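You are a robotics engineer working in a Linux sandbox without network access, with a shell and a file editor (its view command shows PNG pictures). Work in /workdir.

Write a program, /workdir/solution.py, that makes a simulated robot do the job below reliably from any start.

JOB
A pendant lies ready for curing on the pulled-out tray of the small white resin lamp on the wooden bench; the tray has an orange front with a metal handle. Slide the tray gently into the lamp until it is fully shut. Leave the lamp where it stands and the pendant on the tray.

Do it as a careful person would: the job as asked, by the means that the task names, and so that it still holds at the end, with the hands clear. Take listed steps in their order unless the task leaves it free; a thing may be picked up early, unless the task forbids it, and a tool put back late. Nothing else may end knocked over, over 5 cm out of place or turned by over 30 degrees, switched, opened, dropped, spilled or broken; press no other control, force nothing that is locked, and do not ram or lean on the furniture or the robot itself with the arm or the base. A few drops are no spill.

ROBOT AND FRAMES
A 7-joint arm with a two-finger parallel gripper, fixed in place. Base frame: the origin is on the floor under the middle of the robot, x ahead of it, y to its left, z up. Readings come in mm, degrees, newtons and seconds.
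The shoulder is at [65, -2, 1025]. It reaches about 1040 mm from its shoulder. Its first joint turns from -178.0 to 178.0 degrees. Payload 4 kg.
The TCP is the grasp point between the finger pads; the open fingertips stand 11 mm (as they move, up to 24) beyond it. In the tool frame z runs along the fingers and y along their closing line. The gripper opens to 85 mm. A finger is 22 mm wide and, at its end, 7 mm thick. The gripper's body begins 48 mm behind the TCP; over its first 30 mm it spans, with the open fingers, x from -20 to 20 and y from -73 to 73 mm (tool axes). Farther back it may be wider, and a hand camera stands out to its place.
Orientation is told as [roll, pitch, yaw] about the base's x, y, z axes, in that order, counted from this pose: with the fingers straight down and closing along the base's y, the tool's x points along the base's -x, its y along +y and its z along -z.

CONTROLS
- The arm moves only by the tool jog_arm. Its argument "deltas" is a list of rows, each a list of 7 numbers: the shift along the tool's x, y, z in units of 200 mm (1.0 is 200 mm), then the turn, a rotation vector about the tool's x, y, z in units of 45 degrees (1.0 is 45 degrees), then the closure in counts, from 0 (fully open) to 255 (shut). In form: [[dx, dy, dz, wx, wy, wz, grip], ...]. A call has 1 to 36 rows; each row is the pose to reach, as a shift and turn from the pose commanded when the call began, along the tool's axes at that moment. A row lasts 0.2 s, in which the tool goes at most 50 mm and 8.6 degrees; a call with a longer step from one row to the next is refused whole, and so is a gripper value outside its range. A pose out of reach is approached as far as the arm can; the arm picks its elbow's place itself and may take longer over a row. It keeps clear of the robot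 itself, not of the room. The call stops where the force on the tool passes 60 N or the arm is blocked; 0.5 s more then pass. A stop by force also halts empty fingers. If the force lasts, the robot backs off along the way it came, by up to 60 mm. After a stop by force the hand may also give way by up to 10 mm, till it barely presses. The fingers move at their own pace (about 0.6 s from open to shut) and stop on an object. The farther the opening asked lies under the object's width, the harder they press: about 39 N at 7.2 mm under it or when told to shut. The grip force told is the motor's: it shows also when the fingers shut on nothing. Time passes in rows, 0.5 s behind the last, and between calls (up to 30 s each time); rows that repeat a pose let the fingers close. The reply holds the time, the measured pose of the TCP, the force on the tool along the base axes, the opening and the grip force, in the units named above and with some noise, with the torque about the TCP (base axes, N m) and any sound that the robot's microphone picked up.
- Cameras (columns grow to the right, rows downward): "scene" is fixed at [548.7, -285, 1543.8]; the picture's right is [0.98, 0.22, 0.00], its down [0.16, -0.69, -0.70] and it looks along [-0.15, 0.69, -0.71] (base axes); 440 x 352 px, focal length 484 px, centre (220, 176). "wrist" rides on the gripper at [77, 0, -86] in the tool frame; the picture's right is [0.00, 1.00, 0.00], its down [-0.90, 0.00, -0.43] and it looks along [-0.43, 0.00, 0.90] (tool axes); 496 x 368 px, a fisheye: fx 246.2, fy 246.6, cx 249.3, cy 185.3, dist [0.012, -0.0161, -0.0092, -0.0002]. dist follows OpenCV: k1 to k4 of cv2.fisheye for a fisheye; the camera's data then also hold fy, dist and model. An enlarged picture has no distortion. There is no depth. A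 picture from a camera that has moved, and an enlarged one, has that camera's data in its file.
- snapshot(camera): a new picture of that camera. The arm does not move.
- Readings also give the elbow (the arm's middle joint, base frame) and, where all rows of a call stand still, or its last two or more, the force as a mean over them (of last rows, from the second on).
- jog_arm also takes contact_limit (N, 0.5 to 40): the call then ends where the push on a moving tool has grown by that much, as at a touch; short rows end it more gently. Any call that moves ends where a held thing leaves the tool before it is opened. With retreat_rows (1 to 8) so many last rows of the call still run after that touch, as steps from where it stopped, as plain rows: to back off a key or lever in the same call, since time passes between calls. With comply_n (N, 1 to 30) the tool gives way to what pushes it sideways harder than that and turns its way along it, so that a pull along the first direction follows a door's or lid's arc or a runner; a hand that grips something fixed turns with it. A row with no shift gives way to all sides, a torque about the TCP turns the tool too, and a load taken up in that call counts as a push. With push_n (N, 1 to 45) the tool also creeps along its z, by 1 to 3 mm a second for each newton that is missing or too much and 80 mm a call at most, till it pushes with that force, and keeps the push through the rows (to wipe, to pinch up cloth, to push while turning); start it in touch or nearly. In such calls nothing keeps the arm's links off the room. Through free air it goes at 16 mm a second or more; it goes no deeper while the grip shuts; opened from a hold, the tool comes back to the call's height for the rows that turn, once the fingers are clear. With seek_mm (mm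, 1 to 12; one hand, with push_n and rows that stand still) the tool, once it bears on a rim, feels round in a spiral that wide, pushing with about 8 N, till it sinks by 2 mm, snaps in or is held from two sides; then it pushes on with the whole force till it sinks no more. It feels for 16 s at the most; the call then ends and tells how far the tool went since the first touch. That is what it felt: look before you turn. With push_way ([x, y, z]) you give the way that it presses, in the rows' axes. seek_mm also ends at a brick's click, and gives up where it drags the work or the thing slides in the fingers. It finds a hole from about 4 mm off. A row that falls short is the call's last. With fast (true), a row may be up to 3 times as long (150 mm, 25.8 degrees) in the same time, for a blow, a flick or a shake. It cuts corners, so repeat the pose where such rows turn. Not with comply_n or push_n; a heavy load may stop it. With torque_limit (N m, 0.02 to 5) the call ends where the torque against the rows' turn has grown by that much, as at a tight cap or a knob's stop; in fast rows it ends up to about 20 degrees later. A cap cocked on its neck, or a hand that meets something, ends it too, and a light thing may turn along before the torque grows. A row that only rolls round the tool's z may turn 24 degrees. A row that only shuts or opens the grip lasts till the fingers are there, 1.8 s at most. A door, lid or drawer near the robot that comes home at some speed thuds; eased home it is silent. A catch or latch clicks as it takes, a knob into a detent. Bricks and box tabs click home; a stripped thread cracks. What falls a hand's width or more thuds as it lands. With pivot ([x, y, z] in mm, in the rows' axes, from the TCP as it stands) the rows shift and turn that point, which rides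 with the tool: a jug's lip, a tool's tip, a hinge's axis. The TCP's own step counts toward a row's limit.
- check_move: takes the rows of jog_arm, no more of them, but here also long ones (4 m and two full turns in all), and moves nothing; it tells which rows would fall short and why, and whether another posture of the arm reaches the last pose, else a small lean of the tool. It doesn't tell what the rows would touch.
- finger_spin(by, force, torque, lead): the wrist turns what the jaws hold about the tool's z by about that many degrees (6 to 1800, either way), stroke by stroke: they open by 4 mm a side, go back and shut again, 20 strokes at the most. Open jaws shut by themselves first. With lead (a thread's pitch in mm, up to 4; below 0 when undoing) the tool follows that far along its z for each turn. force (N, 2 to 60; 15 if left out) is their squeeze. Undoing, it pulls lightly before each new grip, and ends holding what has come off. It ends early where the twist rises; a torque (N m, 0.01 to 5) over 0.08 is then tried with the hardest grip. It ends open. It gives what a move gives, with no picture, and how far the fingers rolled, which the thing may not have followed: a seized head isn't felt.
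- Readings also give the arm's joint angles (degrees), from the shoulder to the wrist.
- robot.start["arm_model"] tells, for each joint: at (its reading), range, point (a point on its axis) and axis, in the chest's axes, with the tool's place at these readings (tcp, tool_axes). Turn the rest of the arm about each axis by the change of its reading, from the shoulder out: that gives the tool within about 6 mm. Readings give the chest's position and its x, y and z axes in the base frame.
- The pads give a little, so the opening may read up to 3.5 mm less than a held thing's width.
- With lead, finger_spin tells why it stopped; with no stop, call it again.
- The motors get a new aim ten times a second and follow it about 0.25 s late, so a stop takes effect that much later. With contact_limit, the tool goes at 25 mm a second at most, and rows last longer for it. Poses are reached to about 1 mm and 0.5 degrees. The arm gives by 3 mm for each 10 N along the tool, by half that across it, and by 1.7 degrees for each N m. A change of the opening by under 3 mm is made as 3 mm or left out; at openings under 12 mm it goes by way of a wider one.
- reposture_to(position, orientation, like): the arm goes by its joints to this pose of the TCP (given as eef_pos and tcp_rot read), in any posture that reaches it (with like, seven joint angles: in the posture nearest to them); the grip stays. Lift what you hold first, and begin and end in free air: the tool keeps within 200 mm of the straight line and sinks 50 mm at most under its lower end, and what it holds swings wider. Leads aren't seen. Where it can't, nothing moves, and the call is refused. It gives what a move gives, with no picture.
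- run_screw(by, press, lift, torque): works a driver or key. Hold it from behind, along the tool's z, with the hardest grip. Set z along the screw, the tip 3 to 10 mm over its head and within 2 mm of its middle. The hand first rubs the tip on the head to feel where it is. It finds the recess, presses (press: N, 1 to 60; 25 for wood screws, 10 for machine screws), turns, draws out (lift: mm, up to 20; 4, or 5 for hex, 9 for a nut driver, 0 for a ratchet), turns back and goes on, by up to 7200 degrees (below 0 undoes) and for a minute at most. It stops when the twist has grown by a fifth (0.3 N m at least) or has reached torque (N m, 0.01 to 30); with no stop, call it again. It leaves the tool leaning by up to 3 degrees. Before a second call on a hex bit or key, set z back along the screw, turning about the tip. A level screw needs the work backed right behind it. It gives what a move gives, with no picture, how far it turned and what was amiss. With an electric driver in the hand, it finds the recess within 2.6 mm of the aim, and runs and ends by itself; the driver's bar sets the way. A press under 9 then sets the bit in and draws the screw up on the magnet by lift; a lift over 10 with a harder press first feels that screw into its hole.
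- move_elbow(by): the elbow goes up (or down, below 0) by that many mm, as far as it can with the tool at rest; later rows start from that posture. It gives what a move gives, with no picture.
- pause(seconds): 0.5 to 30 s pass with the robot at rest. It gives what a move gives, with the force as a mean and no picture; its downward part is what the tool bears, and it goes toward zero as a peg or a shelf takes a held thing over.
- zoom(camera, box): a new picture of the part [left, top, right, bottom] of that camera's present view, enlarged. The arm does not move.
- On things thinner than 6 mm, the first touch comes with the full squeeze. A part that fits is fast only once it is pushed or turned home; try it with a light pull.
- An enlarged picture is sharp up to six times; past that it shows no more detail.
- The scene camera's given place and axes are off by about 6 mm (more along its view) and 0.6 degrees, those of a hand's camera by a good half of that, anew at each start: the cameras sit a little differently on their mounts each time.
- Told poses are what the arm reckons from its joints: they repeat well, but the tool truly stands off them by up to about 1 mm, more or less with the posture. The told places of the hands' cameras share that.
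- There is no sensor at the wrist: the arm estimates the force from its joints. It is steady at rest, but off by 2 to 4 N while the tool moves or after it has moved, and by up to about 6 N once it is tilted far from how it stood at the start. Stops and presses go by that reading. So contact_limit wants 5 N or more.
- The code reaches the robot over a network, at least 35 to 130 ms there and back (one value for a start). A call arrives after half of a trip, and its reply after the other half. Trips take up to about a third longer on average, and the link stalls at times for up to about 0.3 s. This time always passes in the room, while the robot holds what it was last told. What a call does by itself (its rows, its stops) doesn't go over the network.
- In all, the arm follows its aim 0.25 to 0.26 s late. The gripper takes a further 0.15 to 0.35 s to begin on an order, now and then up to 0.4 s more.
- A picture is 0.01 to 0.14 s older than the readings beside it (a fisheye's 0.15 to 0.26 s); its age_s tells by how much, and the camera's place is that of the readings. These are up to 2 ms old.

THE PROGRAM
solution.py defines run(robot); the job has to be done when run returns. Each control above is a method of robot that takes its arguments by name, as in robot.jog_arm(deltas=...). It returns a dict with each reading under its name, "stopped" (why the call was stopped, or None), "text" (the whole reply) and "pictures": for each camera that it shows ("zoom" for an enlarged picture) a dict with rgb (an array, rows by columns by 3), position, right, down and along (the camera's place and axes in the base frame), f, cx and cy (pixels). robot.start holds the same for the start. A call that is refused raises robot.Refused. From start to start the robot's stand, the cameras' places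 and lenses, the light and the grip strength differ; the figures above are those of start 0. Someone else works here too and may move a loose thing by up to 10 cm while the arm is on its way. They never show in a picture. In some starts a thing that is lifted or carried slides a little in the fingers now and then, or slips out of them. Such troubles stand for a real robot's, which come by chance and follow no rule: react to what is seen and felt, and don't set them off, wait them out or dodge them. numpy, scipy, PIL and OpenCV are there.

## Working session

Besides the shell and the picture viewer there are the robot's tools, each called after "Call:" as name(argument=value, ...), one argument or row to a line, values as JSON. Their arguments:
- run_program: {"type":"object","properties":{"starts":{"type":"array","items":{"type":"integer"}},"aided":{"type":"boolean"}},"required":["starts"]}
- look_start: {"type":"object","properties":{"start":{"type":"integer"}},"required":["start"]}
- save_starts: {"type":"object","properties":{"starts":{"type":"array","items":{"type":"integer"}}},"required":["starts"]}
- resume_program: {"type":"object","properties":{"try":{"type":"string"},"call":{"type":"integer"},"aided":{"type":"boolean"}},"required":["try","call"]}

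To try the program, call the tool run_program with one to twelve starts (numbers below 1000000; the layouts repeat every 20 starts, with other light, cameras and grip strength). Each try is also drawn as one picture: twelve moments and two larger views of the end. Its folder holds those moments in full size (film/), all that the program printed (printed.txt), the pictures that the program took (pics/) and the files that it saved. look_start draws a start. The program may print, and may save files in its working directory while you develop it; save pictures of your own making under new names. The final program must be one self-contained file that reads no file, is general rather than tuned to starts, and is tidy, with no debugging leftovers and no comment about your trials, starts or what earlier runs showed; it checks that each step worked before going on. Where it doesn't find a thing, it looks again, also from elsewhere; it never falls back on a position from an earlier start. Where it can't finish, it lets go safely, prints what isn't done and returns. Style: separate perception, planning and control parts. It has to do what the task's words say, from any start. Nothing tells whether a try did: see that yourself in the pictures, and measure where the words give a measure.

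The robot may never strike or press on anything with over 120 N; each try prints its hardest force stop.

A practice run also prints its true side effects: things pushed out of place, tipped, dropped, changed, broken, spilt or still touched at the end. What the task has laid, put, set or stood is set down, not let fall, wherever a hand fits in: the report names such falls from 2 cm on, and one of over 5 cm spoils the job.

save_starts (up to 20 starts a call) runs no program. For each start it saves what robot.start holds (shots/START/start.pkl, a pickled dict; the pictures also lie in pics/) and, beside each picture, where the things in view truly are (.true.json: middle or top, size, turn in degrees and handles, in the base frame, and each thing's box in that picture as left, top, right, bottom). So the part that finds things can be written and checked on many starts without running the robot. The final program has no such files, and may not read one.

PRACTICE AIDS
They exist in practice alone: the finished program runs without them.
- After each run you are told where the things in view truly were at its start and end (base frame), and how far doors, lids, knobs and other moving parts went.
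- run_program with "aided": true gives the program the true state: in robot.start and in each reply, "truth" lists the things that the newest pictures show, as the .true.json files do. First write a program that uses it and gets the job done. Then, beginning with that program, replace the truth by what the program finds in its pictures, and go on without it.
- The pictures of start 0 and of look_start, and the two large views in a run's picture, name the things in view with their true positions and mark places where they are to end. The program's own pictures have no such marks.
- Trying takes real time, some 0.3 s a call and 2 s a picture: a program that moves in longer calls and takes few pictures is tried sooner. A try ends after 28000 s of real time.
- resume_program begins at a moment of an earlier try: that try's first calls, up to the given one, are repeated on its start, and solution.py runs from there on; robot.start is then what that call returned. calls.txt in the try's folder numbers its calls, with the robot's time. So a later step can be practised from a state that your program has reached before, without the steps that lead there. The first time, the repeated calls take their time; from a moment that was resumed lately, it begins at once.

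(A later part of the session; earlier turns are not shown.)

View /workdir/dev/sheet_scene0.png

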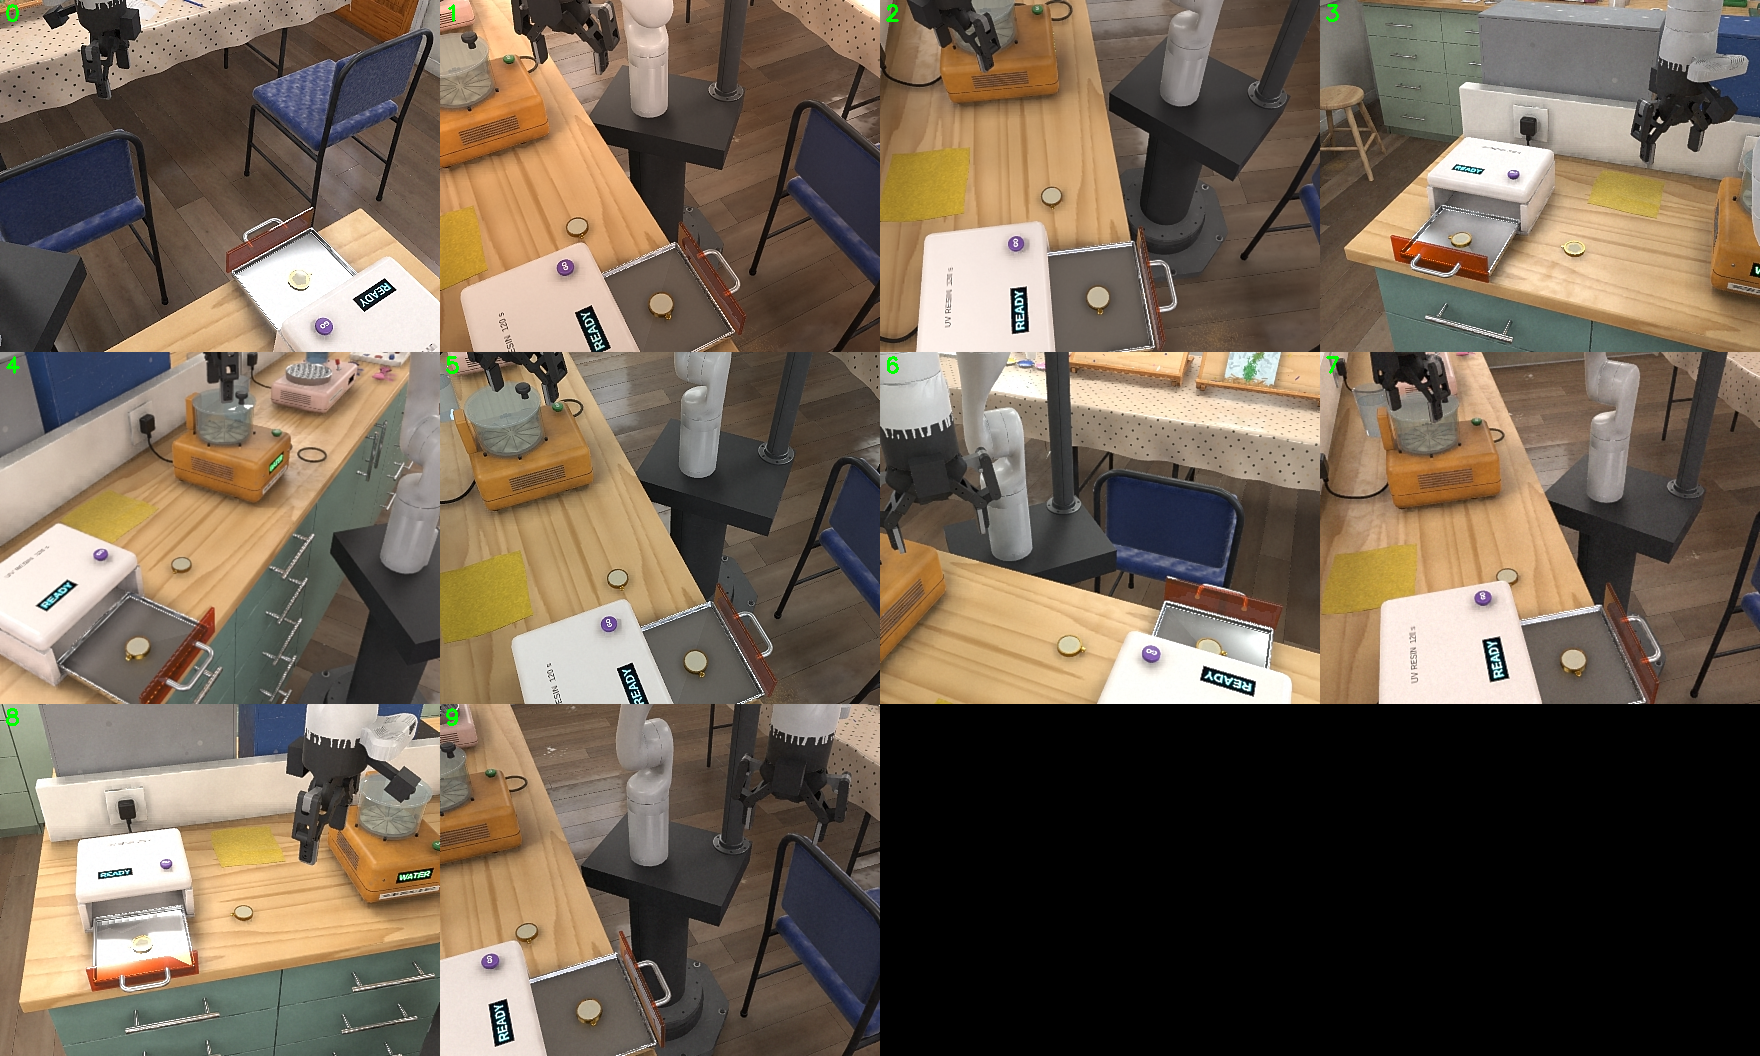

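View /workdir/dev/sheet_scene1.png

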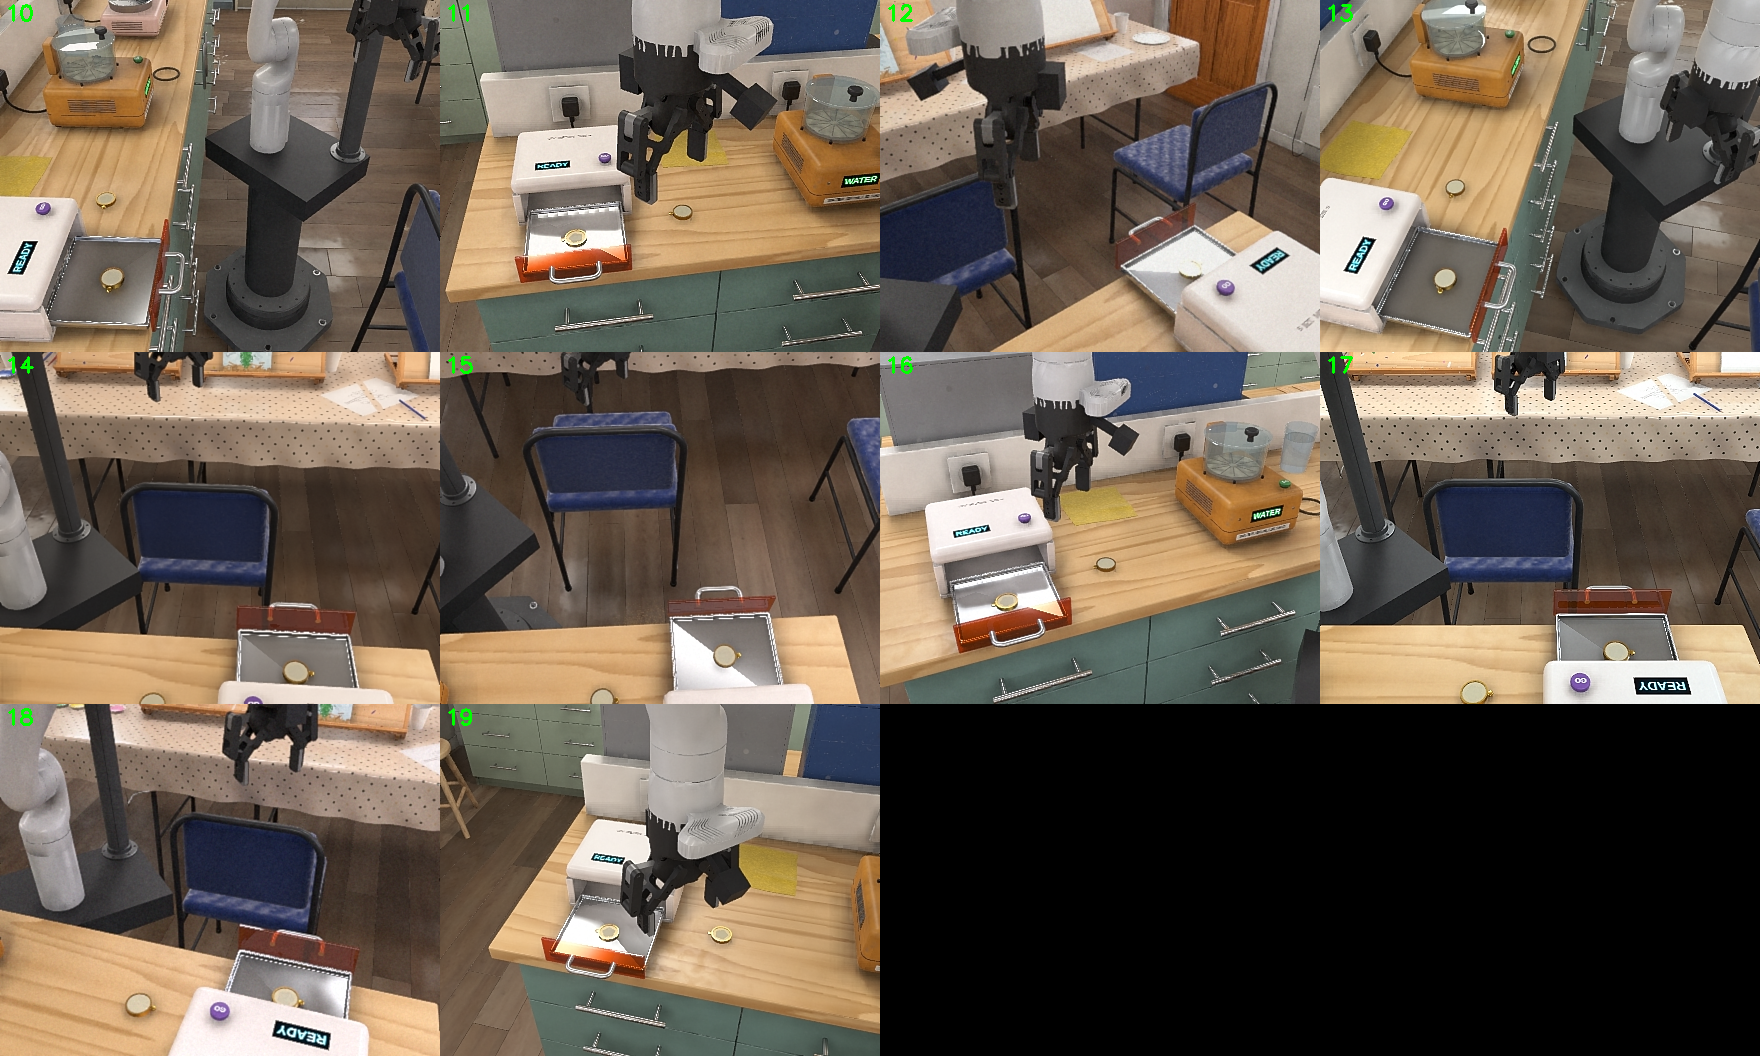

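View /workdir/dev/sheet_wrist0.png

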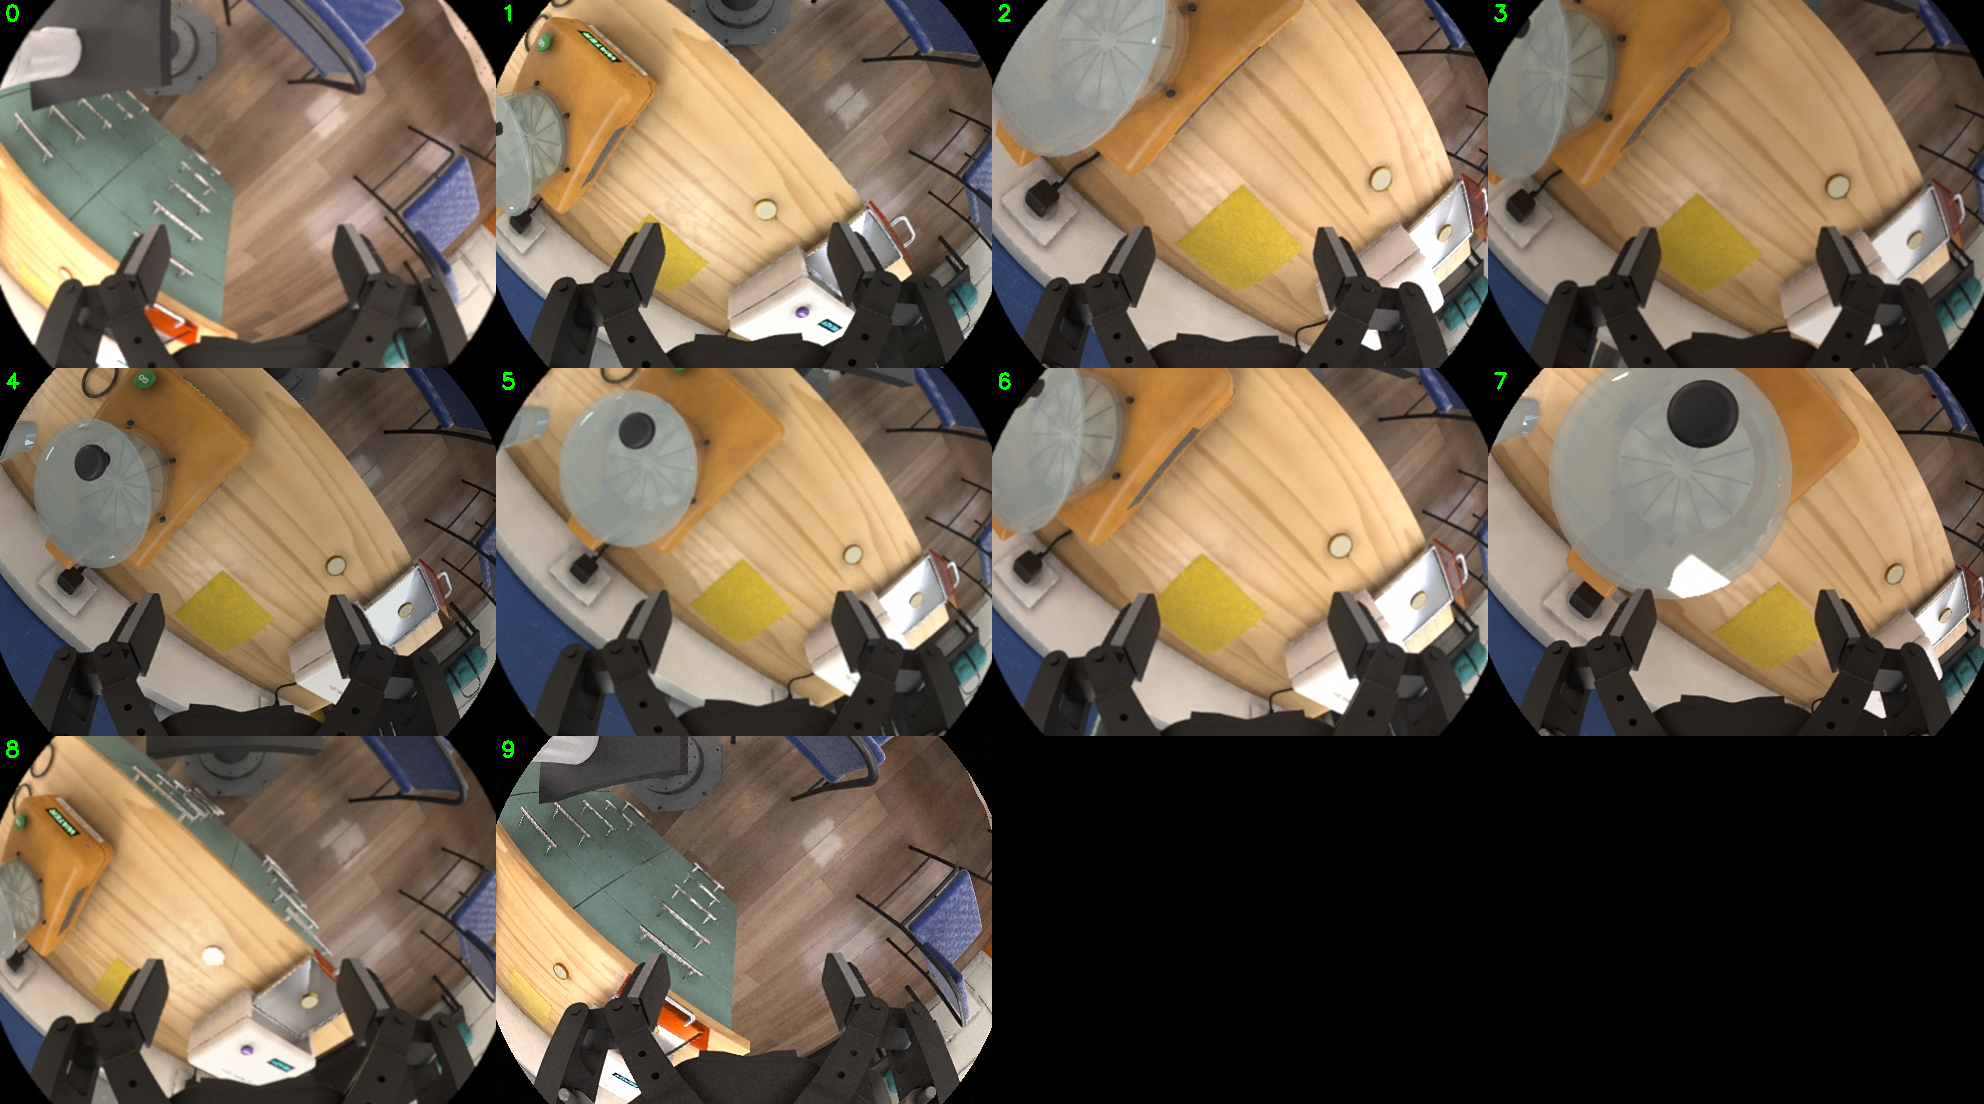

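View /workdir/dev/sheet_wrist1.png

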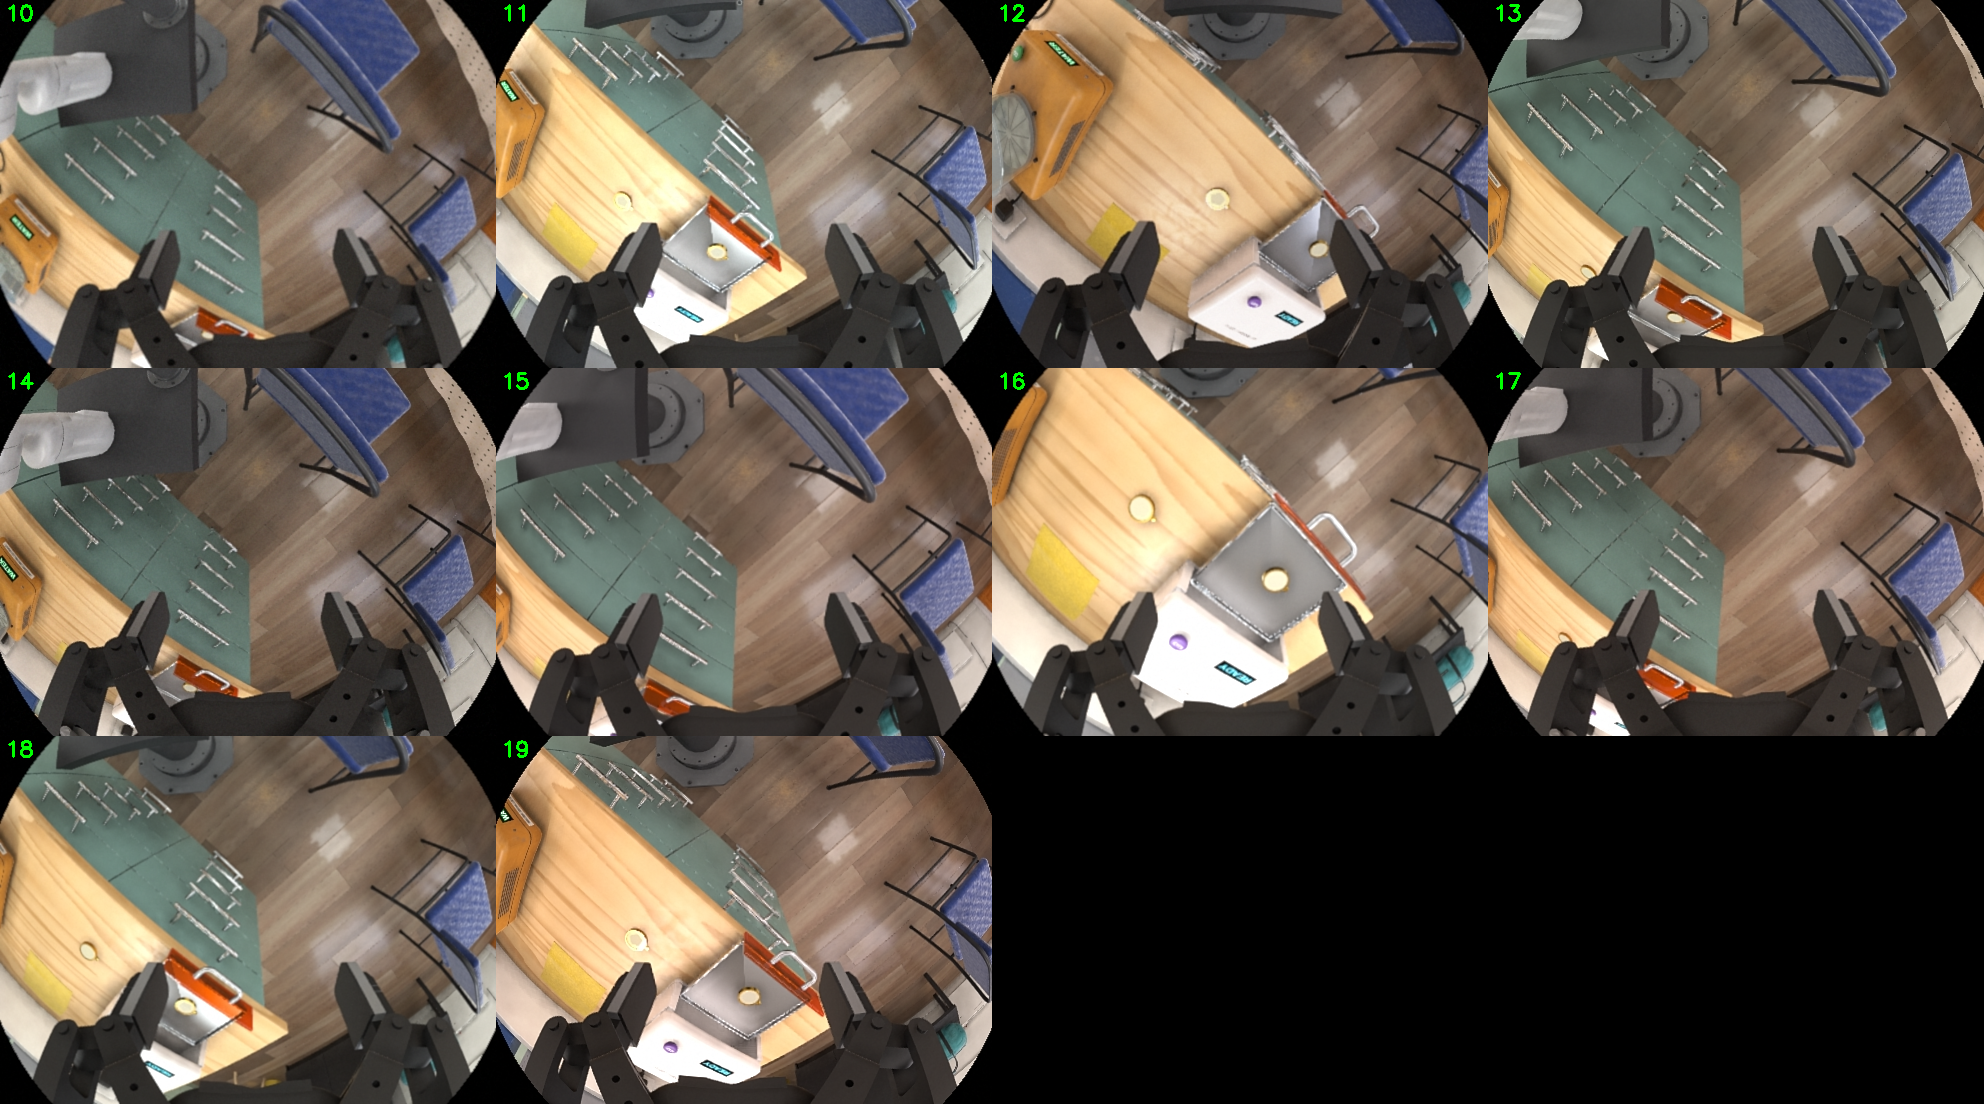

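```bash
cd /workdir; cat > dev/tab.py <<'E'
import pickle,json,numpy as np
for i in range(20):
    d=pickle.load(open(f'shots/{i}/start.pkl','rb'))
    T={}
    for c in ['scene','wrist']:
        for t in json.load(open(f'shots/{i}/pics/000_{c}.true.json'))['things']:
            T.setdefault(t['name'],t)
    dr=T.get('resin lamp drawer'); l=T.get('resin lamp')
    print(i,'eef',d['eef_pos'],d['tcp_rot'],'J',d['joint angles'],'chest',d['chest position'],'cam',d['pictures']['scene']['position'],d['pictures']['scene']['f'])
    print('    ',dr and (dr['centre'],dr['handles'],dr['axis'],dr['now'],dr['shut_open']), l and (l['centre'],l['size'],l['yaw']))
E
python3 dev/tab.py
```

```text
0 eef [227.6, 368.6, 1072.6] [0.0, -0.2, 0.2] J [64.4, 13.0, -1.4, 86.6, 0.5, 80.3, 114.4] chest [-0.0, -0.1, 1024.8] cam [ 548.7 -285.  1543.8] 483.6
     ([569.0, 167.0, 901.0], [[509.0, 226.0, 915.0]], [-0.71, 0.71, 0.0], 135.0, [0.0, 135.0]) None
1 eef [439.7, 17.1, 1115.2] [0.1, 0.0, 0.0] J [125.9, -36.7, 79.2, 85.4, 36.6, 100.0, 138.1] chest [-0.0, -0.1, 1024.9] cam [ 966.8  323.6 1499.7] 483.6
     ([639.0, 238.0, 901.0], [[580.0, 297.0, 915.0]], [-0.71, 0.71, 0.0], 135.0, [0.0, 135.0]) ([761.0, 116.0, 927.0], [200.0, 170.0, 95.0], -135.0)
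2 eef [482.0, -177.6, 1068.3] [0.0, 0.0, 0.0] J [5.6, 23.4, 44.3, 78.5, -16.2, 84.6, -142.1] chest [-0.1, 0.1, 1024.7] cam [ 819.5  342.8 1594.9] 483.6
     ([604.0, 202.0, 901.0], [[544.0, 262.0, 915.0]], [-0.71, 0.71, 0.0], 135.0, [0.0, 135.0]) ([725.0, 81.0, 927.0], [200.0, 170.0, 95.0], -135.0)
3 eef [432.6, -156.6, 1073.1] [-0.1, 0.0, 0.0] J [7.6, 14.4, 40.2, 87.7, -9.3, 81.3, -146.9] chest [0.2, -0.2, 1024.7] cam [ -65.6  325.2 1432.2] 483.6
     ([569.0, 167.0, 901.0], [[509.0, 226.0, 915.0]], [-0.71, 0.71, 0.0], 135.0, [0.0, 135.0]) ([690.0, 46.0, 927.0], [200.0, 170.0, 95.0], -135.0)
4 eef [449.3, -97.7, 1141.0] [-0.1, 0.0, 0.0] J [10.2, 12.6, 32.5, 76.3, -6.7, 93.0, -158.6] chest [0.1, 0.0, 1024.8] cam [ 653.9  678.1 1446. ] 483.6
     ([639.0, 238.0, 901.0], [[580.0, 297.0, 915.0]], [-0.71, 0.71, 0.0], 135.0, [0.0, 135.0]) ([761.0, 116.0, 927.0], [200.0, 170.0, 95.0], -135.0)
5 eef [429.5, -164.3, 1149.0] [0.0, 0.0, 0.0] J [-3.1, 12.8, 28.4, 74.2, -6.1, 94.5, -149.6] chest [-0.0, -0.1, 1024.8] cam [ 911.4  256.3 1563.4] 483.6
     ([604.0, 202.0, 901.0], [[544.0, 262.0, 915.0]], [-0.71, 0.71, 0.0], 135.0, [0.0, 135.0]) ([725.0, 81.0, 927.0], [200.0, 170.0, 95.0], -135.0)
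6 eef [433.3, -154.3, 1091.8] [-0.1, -0.1, 0.3] J [0.8, 13.0, 30.5, 84.6, -6.6, 84.1, -150.0] chest [-0.0, -0.0, 1024.8] cam [ 927.2 -173.2 1433.5] 483.6
     ([569.0, 167.0, 901.0], [[509.0, 226.0, 915.0]], [-0.71, 0.71, 0.0], 135.0, [0.0, 135.0]) ([690.0, 46.0, 927.0], [200.0, 170.0, 95.0], -135.0)
7 eef [463.9, -194.5, 1079.7] [0.0, -0.1, 0.0] J [2.2, 21.3, 42.5, 78.5, -14.3, 85.5, -140.6] chest [-0.1, -0.0, 1024.7] cam [1016.4  395.  1434.8] 483.6
     ([639.0, 238.0, 901.0], [[580.0, 297.0, 915.0]], [-0.71, 0.71, 0.0], 135.0, [0.0, 135.0]) None
8 eef [368.9, 74.4, 1143.7] [0.0, 0.0, 0.0] J [116.9, -23.4, 73.3, 89.7, 22.6, 96.8, 137.8] chest [0.0, 0.0, 1024.9] cam [ 193.6  574.4 1493.1] 483.6
     ([604.0, 202.0, 901.0], [[544.0, 262.0, 915.0]], [-0.71, 0.71, 0.0], 135.0, [0.0, 135.0]) ([725.0, 81.0, 927.0], [200.0, 170.0, 95.0], -135.0)
9 eef [323.0, 327.2, 1081.4] [0.0, 0.0, 0.0] J [51.8, 14.9, 1.0, 82.5, -0.3, 82.6, 129.2] chest [-0.0, -0.0, 1024.8] cam [ 897.5  392.2 1472.3] 483.6
     ([569.0, 167.0, 901.0], [[509.0, 226.0, 915.0]], [-0.71, 0.71, 0.0], 135.0, [0.0, 135.0]) None
10 eef [175.8, 332.1, 1126.4] [0.0, 0.0, 0.1] J [69.9, 5.2, -0.7, 86.3, 0.0, 88.6, 109.4] chest [-0.0, -0.2, 1024.9] cam [ 850.8  671.3 1487.5] 483.6
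     ([639.0, 238.0, 901.0], [[580.0, 297.0, 915.0]], [-0.71, 0.71, 0.0], 135.0, [0.0, 135.0]) None
11 eef [394.9, 235.4, 1158.7] [0.0, 0.0, 0.0] J [30.1, 13.5, -6.7, 70.3, 1.6, 96.2, 143.6] chest [-0.1, -0.1, 1024.8] cam [ 160.8  579.5 1456.1] 483.6
     ([604.0, 202.0, 901.0], [[544.0, 262.0, 915.0]], [-0.71, 0.71, 0.0], 135.0, [0.0, 135.0]) ([725.0, 81.0, 927.0], [200.0, 170.0, 95.0], -135.0)
12 eef [376.0, 16.9, 1138.5] [0.0, 0.1, 0.0] J [110.1, -28.4, 70.1, 90.8, 26.8, 98.7, 141.8] chest [0.0, 0.0, 1024.8] cam [ 524.3 -409.3 1416.2] 483.6
     ([569.0, 167.0, 901.0], [[509.0, 226.0, 915.0]], [-0.71, 0.71, 0.0], 135.0, [0.0, 135.0]) ([690.0, 46.0, 927.0], [200.0, 170.0, 95.0], -135.0)
13 eef [304.4, 344.1, 1093.8] [0.1, 0.1, 0.0] J [58.0, 14.9, 5.0, 80.2, -1.4, 84.9, 126.9] chest [0.1, 0.0, 1024.7] cam [ 727.4  624.  1570.8] 483.6
     ([639.0, 238.0, 901.0], [[580.0, 297.0, 915.0]], [-0.71, 0.71, 0.0], 135.0, [0.0, 135.0]) None
14 eef [192.0, 324.1, 1133.2] [0.0, 0.0, 0.0] J [67.5, 4.9, -0.1, 85.4, 0.0, 89.8, 112.4] chest [0.1, -0.1, 1024.7] cam [ 848.7 -145.8 1467.7] 481.1
     ([604.0, 202.0, 901.0], [[544.0, 262.0, 915.0]], [-0.71, 0.71, 0.0], 135.0, [0.0, 135.0]) None
15 eef [225.8, 400.5, 1069.0] [0.0, 0.0, 0.1] J [66.4, 17.0, -1.3, 81.9, 0.4, 81.1, 112.4] chest [0.0, -0.2, 1024.7] cam [ 738.3  -30.9 1631.5] 483.6
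     ([639.0, 238.0, 901.0], [[580.0, 297.0, 915.0]], [-0.71, 0.71, 0.0], 135.0, [0.0, 135.0]) None
16 eef [526.0, 138.1, 1086.3] [0.0, 0.0, 0.0] J [-10.3, 31.5, -50.1, 67.1, 23.6, 91.3, 145.3] chest [-0.1, -0.1, 1024.8] cam [ 234.2  658.2 1418.8] 483.6
     ([604.0, 202.0, 901.0], [[544.0, 262.0, 915.0]], [-0.71, 0.71, 0.0], 135.0, [0.0, 135.0]) ([725.0, 81.0, 927.0], [200.0, 170.0, 95.0], -135.0)
17 eef [253.1, 383.8, 1089.8] [0.0, 0.0, 0.0] J [62.0, 16.2, -1.6, 79.2, 0.4, 84.6, 116.4] chest [-0.1, -0.0, 1024.9] cam [ 844.  -180.  1439.8] 483.6
     ([604.0, 202.0, 901.0], [[544.0, 262.0, 915.0]], [-0.71, 0.71, 0.0], 135.0, [0.0, 135.0]) None
18 eef [392.2, 295.5, 1108.9] [0.0, 0.0, 0.0] J [41.6, 18.0, 0.2, 73.1, -0.1, 88.8, 138.6] chest [-0.1, 0.0, 1024.9] cam [ 943.9  -81.9 1425.5] 483.6
     ([604.0, 202.0, 901.0], [[544.0, 262.0, 915.0]], [-0.71, 0.71, 0.0], 135.0, [0.0, 135.0]) ([725.0, 81.0, 927.0], [200.0, 170.0, 95.0], -135.0)
19 eef [422.6, 175.0, 1105.6] [0.1, 0.0, 0.0] J [-8.0, 17.4, -46.8, 80.5, 12.6, 87.4, 141.9] chest [-0.1, 0.1, 1024.8] cam [  80.5  420.3 1509.9] 483.6
     ([604.0, 202.0, 901.0], [[544.0, 262.0, 915.0]], [-0.71, 0.71, 0.0], 135.0, [0.0, 135.0]) ([725.0, 81.0, 927.0], [200.0, 170.0, 95.0], -135.0)
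```

```bash
cd /workdir; cat > solution.py <<'E'
import numpy as np, pickle
from scipy.spatial.transform import Rotation as Rot
R0=np.diag([-1.,1.,-1.])
def Rof(rpy): return Rot.from_euler('xyz',rpy,degrees=True).as_matrix()@R0
class Arm:
    def __init__(s,robot):
        s.r=robot; s.last=robot.start; s.grip=0
    @property
    def p(s): return np.array(s.last['eef_pos'])
    @property
    def R(s): return Rof(s.last['tcp_rot'])
    def move(s,p,R=None,step=35,grip=None,**kw):
        if grip is not None: s.grip=grip
        p0,Ra=s.p,s.R
        R=Ra if R is None else R
        d=Ra.T@(np.array(p)-p0); w=Rot.from_matrix(Ra.T@R).as_rotvec(degrees=True)
        n=int(max(1,np.ceil(np.linalg.norm(d)/step),np.ceil(np.linalg.norm(w)/7)))
        rows=[[*(d*k/n/200),*(w*k/n/45),s.grip] for k in range(1,n+1)]
        rows=[[float(x) for x in r[:6]]+[int(r[6])] for r in rows]
        s.last=s.r.jog_arm(deltas=rows,**kw)
        o=s.last
        print('move',np.round(p,1),'->',o['t'],o['eef_pos'],o['tcp_rot'],o['contact_force'],o['stopped'],list(o.get('pictures',{})))
        return o
def th(o,name):
    return [t for t in o.get('truth',[]) if t['name']==name]
def run(robot):
    a=Arm(robot)
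    print(type(robot.start['truth']))
    tr=robot.start['truth']
    dr=th(robot.start,'resin lamp drawer')[0]
    h=np.array(dr['handles'][0]); u=-np.array(dr['axis']); u/=np.linalg.norm(u)
    yaw=np.degrees(np.arctan2(u[1],u[0]))
    R=Rof([0,0,yaw]); Z=np.array([0,0,1.])
    a.move([*a.p[:2],1200])
    o=a.move(h+u*130+Z*285,R)
    print(o['text'])
    o=robot.snapshot(camera='wrist'); print(o['text'])
    o=robot.zoom(camera='wrist',box=[149,30,349,230])
    print({k:v for k,v in o['pictures']['zoom'].items() if k!='rgb'})
    o=a.move(h+u*0+Z*160,R)
    o=robot.zoom(camera='wrist',box=[129,60,369,300])
    o=a.move(h-u*40+Z*80,R,grip=255)
    o=a.move(h-u*40+Z*12,R)
    o=robot.pause(seconds=0.5); print(o['text'])
    for s in [-20,-10,0,30,60,90,110,115,118,120,122,124,126,128,131]:
        o=a.move(h+u*s+Z*12,R,step=4)
        print('  s',s,(a.p-h)@u,'F',np.array(o['contact_force'])@u,[(t['name'],t.get('now'),t['centre']) for t in o['truth'] if 'resin' in t['name']])
        if 'sound' in o['text'] or 'hear' in o['text']: print(o['text'])
    o=a.move(h+u*80+Z*12,R)
    o=a.move(h+u*120+Z*160,R,grip=0)
    o=robot.zoom(camera='wrist',box=[129,60,369,300])
    print(o['text'])
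E
```

```text
(no output)
```

Call:
run_program(
  starts=[2],
  aided=true,
)

```text
start 2: the program crashed; ended at 8 s after 10 calls; force stops 0; side effects: none; picture: runs/003_start2/film.png
truly, at the start (base frame, mm): resin lamp drawer middle [604.0, 202.0, 901.0], slid to 135.0 (shut 0.0, open 135.0); jewellery polisher lid middle [366.0, -267.0, 1056.0], turned to -0.0 degrees (shut 0.0, open 105.0); polisher bowl middle [366.0, -272.0, 1015.0], turned -135.0 degrees; jewellery polisher felt disc middle [368.0, -269.0, 988.0], turned to -0.0 degrees (shut 0.0, open 360.0); jewellery polisher middle [354.0, -255.0, 966.0], turned -135.0 degrees; jewellery polisher start button middle [262.0, -234.0, 987.0], slid to -0.0 (shut 0.0, open 3.0); polishing cloth middle [634.0, -176.0, 881.0], its own corners [[533.0, -173.0, 881.0], [628.0, -272.0, 881.0], [731.0, -181.0, 881.0], [635.0, -81.0, 881.0]], 100% lying open; jewellery polisher cord middle [480.0, -373.0, 892.0]; jewellery polisher plug middle [523.0, -424.0, 955.0], turned -135.0 degrees; resin pendant middle [526.0, 17.0, 883.0], turned -45.0 degrees; resin lamp start button middle [651.0, 70.0, 982.0], slid to -0.0 (shut 0.0, open 3.0); resin lamp middle [725.0, 81.0, 927.0], turned -135.0 degrees; bangle middle [205.0, -361.0, 883.0], turned -45.0 degrees; bangle middle [141.0, -297.0, 883.0], turned -45.0 degrees; resin lamp cord middle [835.0, -21.0, 892.0]; resin pendant middle [622.0, 189.0, 897.0], turned -45.0 degrees
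truly, at the end (base frame, mm): resin lamp drawer middle [604.0, 202.0, 901.0], slid to 135.0 (shut 0.0, open 135.0); resin lamp start button middle [651.0, 70.0, 982.0], slid to -0.0 (shut 0.0, open 3.0); resin pendant middle [526.0, 17.0, 883.0], turned -45.0 degrees; resin pendant middle [622.0, 189.0, 897.0], turned -45.0 degrees; resin lamp middle [725.0, 81.0, 927.0], turned -135.0 degrees; polishing cloth middle [634.0, -176.0, 881.0], its own corners [[533.0, -173.0, 881.0], [628.0, -272.0, 881.0], [731.0, -181.0, 881.0], [635.0, -81.0, 881.0]], 100% lying open; resin lamp cord middle [835.0, -21.0, 892.0]; jewellery polisher lid middle [366.0, -267.0, 1056.0], turned to -0.0 degrees (shut 0.0, open 105.0); resin lamp plug middle [876.0, -70.0, 955.0], turned -135.0 degrees; top left findings chest drawer middle [677.0, 82.0, 743.0], slid to 0.0 (shut 0.0, open 325.0); polisher bowl middle [366.0, -272.0, 1015.0], turned -135.0 degrees; jewellery polisher felt disc middle [368.0, -269.0, 988.0], turned to -0.0 degrees (shut 0.0, open 360.0); jewellery polisher middle [354.0, -255.0, 966.0], turned -135.0 degrees; jewellery polisher start button middle [262.0, -234.0, 987.0], slid to -0.0 (shut 0.0, open 3.0)
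truly, parts that move: resin lamp drawer slides from 0 (shut) to 135 (open) mm: 135 at the start, 135 to 135 on the way, 135 at the end; jewellery polisher lid turns from 0 (shut) to 105 (open) degrees: -0 at the start, -0 to -0 on the way, -0 at the end; jewellery polisher felt disc turns from 0 (shut) to 360 (open) degrees: -0 at the start, -0 to -0 on the way, -0 at the end; jewellery polisher start button slides from 0 (shut) to 3 (open) mm: -0 at the start, -0 to -0 on the way, -0 at the end; resin lamp start button slides from 0 (shut) to 3 (open) mm: -0 at the start, -0 to -0 on the way, -0 at the end; top left findings chest drawer slides from 0 (shut) to 325 (open) mm: 0 at the start, 0 to 0 on the way, 0 at the end
<class 'list'>
move [ 482.  -177.6 1200. ] -> 1.4 [481.3, -177.4, 1200.3] [-0.1, -0.1, 0.0] [-1.0, -0.3, -1.1] None []
move [ 635.9  170.1 1200. ] -> 3.3 [549.5, -24.7, 1199.1] [-0.2, 0.0, -19.7] [-1.4, -1.4, 0.1] None []
t: 3.3
eef_pos: [549.5, -24.7, 1199.1]
tcp_rot: [-0.2, 0.0, -19.7]
contact_force: [-1.4, -1.4, 0.1]
torque: [0.24, -0.24, 0.13]
grip_width: 85.1
grasp_force: 0.2
joint angles: [22.5, 35.1, 70.4, 43.0, -37.6, 117.7, -175.6]
elbow: [292.0, 85.9, 1364.9]
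out of reach, approached as far as the arm can: row 5 (row 5: joint 6, 7 at its end (1 is at the shoulder); short by 6.0 mm and 1.0 degrees)
joints allow a turn about the tool's z of: [0.0, -360.0]
chest position: [-0.1, 0.1, 1024.7]
chest axes: [[1.0, 0.0001, 0.0], [-0.0001, 1.0, 0.0], [0.0, 0.0, 1.0]]
taken
{'position': array([ 477.3,    1.9, 1285.3]), 'right': array([ 0.3377,  0.9412, -0.0034]), 'down': array([ 0.8498, -0.3034,  0.4311]), 'along': array([ 0.4047, -0.1484, -0.9024]), 'f': 491.8, 'cx': 248.7, 'cy': 392.5, 'age_s': 0.217}
move [ 544.  262. 1075.] -> 4.6 [547.8, 6.1, 1184.1] [0.1, -0.7, -22.5] [-0.2, -2.2, 0.2] None []
move [515.7 290.3 995. ] -> 6.2 [540.5, 52.7, 1151.0] [0.3, -0.7, -26.1] [-0.9, -1.1, 0.4] None []
move [515.7 290.3 927. ] -> 7.2 [536.2, 83.1, 1120.4] [0.3, -0.9, -28.2] [-0.5, 0.1, 0.8] None []
t: 8.3
eef_pos: [536.1, 83.0, 1120.4]
tcp_rot: [0.4, -0.8, -28.2]
contact_force: [-0.5, -0.1, 0.9]
mean force: [-0.44, -0.12, 0.83]
torque: [-0.1, -0.11, -0.02]
grip_width: 0.0
grasp_force: 28.2
joint angles: [47.0, 50.9, 107.4, 65.3, -57.7, 117.5, -175.5]
elbow: [294.9, 232.0, 1285.8]
chest position: [-0.1, 0.1, 1024.7]
chest axes: [[1.0, 0.0, 0.0], [0.0, 1.0, 0.0], [0.0, 0.0, 1.0]]
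Traceback (most recent call last):
  File "solution.py", line 46, in run
    o=a.move(h+u*s+Z*12,R,step=4)
  File "solution.py", line 20, in move
    s.last=s.r.jog_arm(deltas=rows,**kw)
           ~~~~~~~~~~~^^^^^^^^^^^^^^^^^^
Refused: the rows must be a list of 1 to 36 entries
```

```bash
cd /workdir; python3 - <<'E'
s=open('solution.py').read()
s=s[:s.index('def run(robot)')]+'''
def rpy(R): return [float(x) for x in Rot.from_matrix(R@R0.T).as_euler('xyz',degrees=True)]
def run(robot):
    a=Arm(robot)
    dr=th(robot.start,'resin lamp drawer')[0]
    h=np.array(dr['handles'][0]); u=-np.array(dr['axis']); u/=np.linalg.norm(u)
    yaw=np.degrees(np.arctan2(u[1],u[0]))
    R=Rof([0,-20,yaw]); Z=np.array([0,0,1.])
    a.move([*a.p[:2],1180])
    p=h+u*40+Z*220
    az=np.degrees(np.arctan2(p[1],p[0]-60))
    o=a.last=robot.reposture_to(position=[float(x) for x in p],orientation=rpy(R),like=[az,25,0,65,0,85,180-az+yaw])
    print(o['text'])
    o=robot.snapshot(camera='wrist'); print(o['text'])
    o=robot.zoom(camera='wrist',box=[129,30,369,270])
    print({k:(v if k!='rgb' else v.shape) for k,v in o['pictures']['zoom'].items()})
    o=a.move(h-u*40+Z*120,R)
    o=robot.snapshot(camera='wrist')
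    o=a.move(h-u*40+Z*80,R,grip=255)
    o=a.move(h-u*40+Z*15,R)
    o=robot.snapshot(camera='wrist')
    o=robot.pause(seconds=0.5); print(o['text'])
    for s in [-30,-25,-20,-15,-10,0,30,60,90,100,105,108,110,112,114,116,118,120,122,124,126,128]:
        o=a.move(h+u*s+Z*15,R,step=4)
        print('  s',s,(a.p-h)@u,'F',np.array(o['contact_force'])@u)
        if s>=100 or s<1:
            o2=robot.snapshot(camera='scene')
            print('      ',[(t['name'],t.get('now'),t['centre']) for t in o2['truth'] if 'resin' in t['name'] and 'cord' not in t['name']])
        if 'sound' in o['text'] or 'hear' in o['text']: print(o['text'])
    o=robot.snapshot(camera='wrist')
    o=a.move(h+u*80+Z*15,R)
    o=a.move(h+u*120+Z*160,R,grip=0)
    o=robot.snapshot(camera='wrist')
    o=robot.zoom(camera='wrist',box=[129,30,369,270])
    print(o['text'])
'''
open('solution.py','w').write(s)
E
```

```text
(no output)
```

Call:
run_program(
  starts=[2],
  aided=true,
)

```text
start 2: the program ran to its end; ended at 50 s after 56 calls; force stops 0; side effects: none; picture: runs/004_start2/film.png
truly, at the start (base frame, mm): resin lamp drawer middle [604.0, 202.0, 901.0], slid to 135.0 (shut 0.0, open 135.0); jewellery polisher lid middle [366.0, -267.0, 1056.0], turned to -0.0 degrees (shut 0.0, open 105.0); polisher bowl middle [366.0, -272.0, 1015.0], turned -135.0 degrees; jewellery polisher felt disc middle [368.0, -269.0, 988.0], turned to -0.0 degrees (shut 0.0, open 360.0); jewellery polisher middle [354.0, -255.0, 966.0], turned -135.0 degrees; jewellery polisher start button middle [262.0, -234.0, 987.0], slid to -0.0 (shut 0.0, open 3.0); polishing cloth middle [634.0, -176.0, 881.0], its own corners [[533.0, -173.0, 881.0], [628.0, -272.0, 881.0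], [731.0, -181.0, 881.0], [635.0, -81.0, 881.0]], 100% lying open; jewellery polisher cord middle [480.0, -373.0, 892.0]; jewellery polisher plug middle [523.0, -424.0, 955.0], turned -135.0 degrees; resin pendant middle [526.0, 17.0, 883.0], turned -45.0 degrees; resin lamp start button middle [651.0, 70.0, 982.0], slid to -0.0 (shut 0.0, open 3.0); resin lamp middle [725.0, 81.0, 927.0], turned -135.0 degrees; bangle middle [205.0, -361.0, 883.0], turned -45.0 degrees; bangle middle [141.0, -297.0, 883.0], turned -45.0 degrees; resin lamp cord middle [835.0, -21.0, 892.0]; resin pendant middle [622.0, 189.0, 897.0], turned -45.0 degrees
truly, at the end (base frame, mm): resin lamp drawer middle [708.0, 97.0, 901.0], slid to 0.0 (shut 0.0, open 135.0); resin lamp start button middle [660.0, 60.0, 982.0], slid to -0.0 (shut 0.0, open 3.0); resin lamp middle [734.0, 71.0, 927.0], turned -135.0 degrees; resin pendant middle [726.0, 84.0, 897.0], turned -45.0 degrees; resin pendant middle [526.0, 17.0, 883.0], turned -45.0 degrees; resin lamp cord middle [841.0, -24.0, 892.0]; top left findings chest drawer middle [677.0, 82.0, 743.0], slid to 0.0 (shut 0.0, open 325.0); resin lamp plug middle [876.0, -70.0, 955.0], turned -135.0 degrees; polishing cloth middle [634.0, -176.0, 881.0], its own corners [[533.0, -173.0, 881.0], [628.0, -272.0, 881.0], [731.0, -181.0, 881.0], [635.0, -81.0, 881.0]], 100% lying open
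truly, parts that move: resin lamp drawer slides from 0 (shut) to 135 (open) mm: 135 at the start, -0 to 135 on the way, 0 at the end; jewellery polisher lid turns from 0 (shut) to 105 (open) degrees: -0 at the start, -0 to -0 on the way, -0 at the end; jewellery polisher felt disc turns from 0 (shut) to 360 (open) degrees: -0 at the start, -0 to -0 on the way, -0 at the end; jewellery polisher start button slides from 0 (shut) to 3 (open) mm: -0 at the start, -0 to -0 on the way, -0 at the end; resin lamp start button slides from 0 (shut) to 3 (open) mm: -0 at the start, -0 to -0 on the way, -0 at the end; top left findings chest drawer slides from 0 (shut) to 325 (open) mm: 0 at the start, 0 to 0 on the way, 0 at the end; second left findings chest drawer slides from 0 (shut) to 325 (open) mm: 0 at the start, 0 to 0 on the way, 0 at the end
 -> 43.0 [628.6, 177.2, 929.2] [-0.5, -19.8, -44.8] [-5.0, 5.8, -2.3] None []
  s 120 119.78388873300118 F -7.636753236814713
       [('resin lamp drawer', -0.0, [702.0, 103.0, 901.0]), ('resin lamp start button', -0.0, [654.0, 66.0, 982.0]), ('resin pendant', None, [720.0, 90.0, 897.0]), ('resin lamp', None, [728.0, 77.0, 927.0]), ('resin pendant', None, [526.0, 17.0, 883.0]), ('resin lamp plug', None, [876.0, -70.0, 955.0])]
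move [630.3 175.7 930. ] -> 43.9 [630.3, 174.2, 929.3] [-0.2, -20.1, -44.9] [-3.5, 4.4, -3.4] None []
  s 122 123.10729060457791 F -5.586143571373726
       [('resin lamp drawer', -0.0, [704.0, 100.0, 901.0]), ('resin lamp start button', -0.0, [656.0, 63.0, 982.0]), ('resin pendant', None, [722.0, 87.0, 897.0]), ('resin lamp', None, [731.0, 74.0, 927.0]), ('resin pendant', None, [526.0, 17.0, 883.0]), ('resin lamp plug', None, [876.0, -70.0, 955.0])]
move [631.7 174.3 930. ] -> 44.8 [632.4, 173.7, 929.9] [0.1, -19.8, -45.0] [-3.7, 4.1, -4.1] None []
  s 124 124.94576823566295 F -5.5154328932550705
       [('resin lamp drawer', -0.0, [706.0, 99.0, 901.0]), ('resin lamp start button', -0.0, [658.0, 62.0, 982.0]), ('resin pendant', None, [724.0, 86.0, 897.0]), ('resin lamp', None, [732.0, 73.0, 927.0]), ('resin pendant', None, [526.0, 17.0, 883.0]), ('resin lamp plug', None, [876.0, -70.0, 955.0])]
move [633.1 172.9 930. ] -> 45.7 [632.8, 173.9, 929.9] [0.4, -20.1, -45.5] [-4.0, 3.8, -3.8] None []
  s 126 125.08718959190023 F -5.515432893255071
       [('resin lamp drawer', -0.0, [706.0, 99.0, 901.0]), ('resin lamp start button', -0.0, [658.0, 62.0, 982.0]), ('resin pendant', None, [724.0, 86.0, 897.0]), ('resin lamp', None, [733.0, 73.0, 927.0]), ('resin pendant', None, [526.0, 17.0, 883.0]), ('resin lamp plug', None, [876.0, -70.0, 955.0])]
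move [634.5 171.5 930. ] -> 46.6 [634.7, 171.7, 930.5] [0.2, -20.2, -44.9] [-4.9, 5.1, -3.3] None []
  s 128 127.98632739476515 F -7.0710678118654755
       [('resin lamp drawer', -0.0, [708.0, 97.0, 901.0]), ('resin lamp start button', -0.0, [660.0, 60.0, 982.0]), ('resin pendant', None, [726.0, 84.0, 897.0]), ('resin lamp', None, [734.0, 71.0, 927.0]), ('resin pendant', None, [526.0, 17.0, 883.0]), ('resin lamp plug', None, [876.0, -70.0, 955.0])]
move [600.6 205.4 930. ] -> 47.9 [602.6, 203.0, 932.0] [-0.2, -20.4, -45.0] [0.0, -1.3, -1.6] None []
move [ 628.9  177.1 1075. ] -> 49.5 [629.3, 178.1, 1074.9] [0.0, -19.9, -44.9] [-1.4, 0.2, -1.4] None []
1.61 times; it has an f, cx and cy of its own
```

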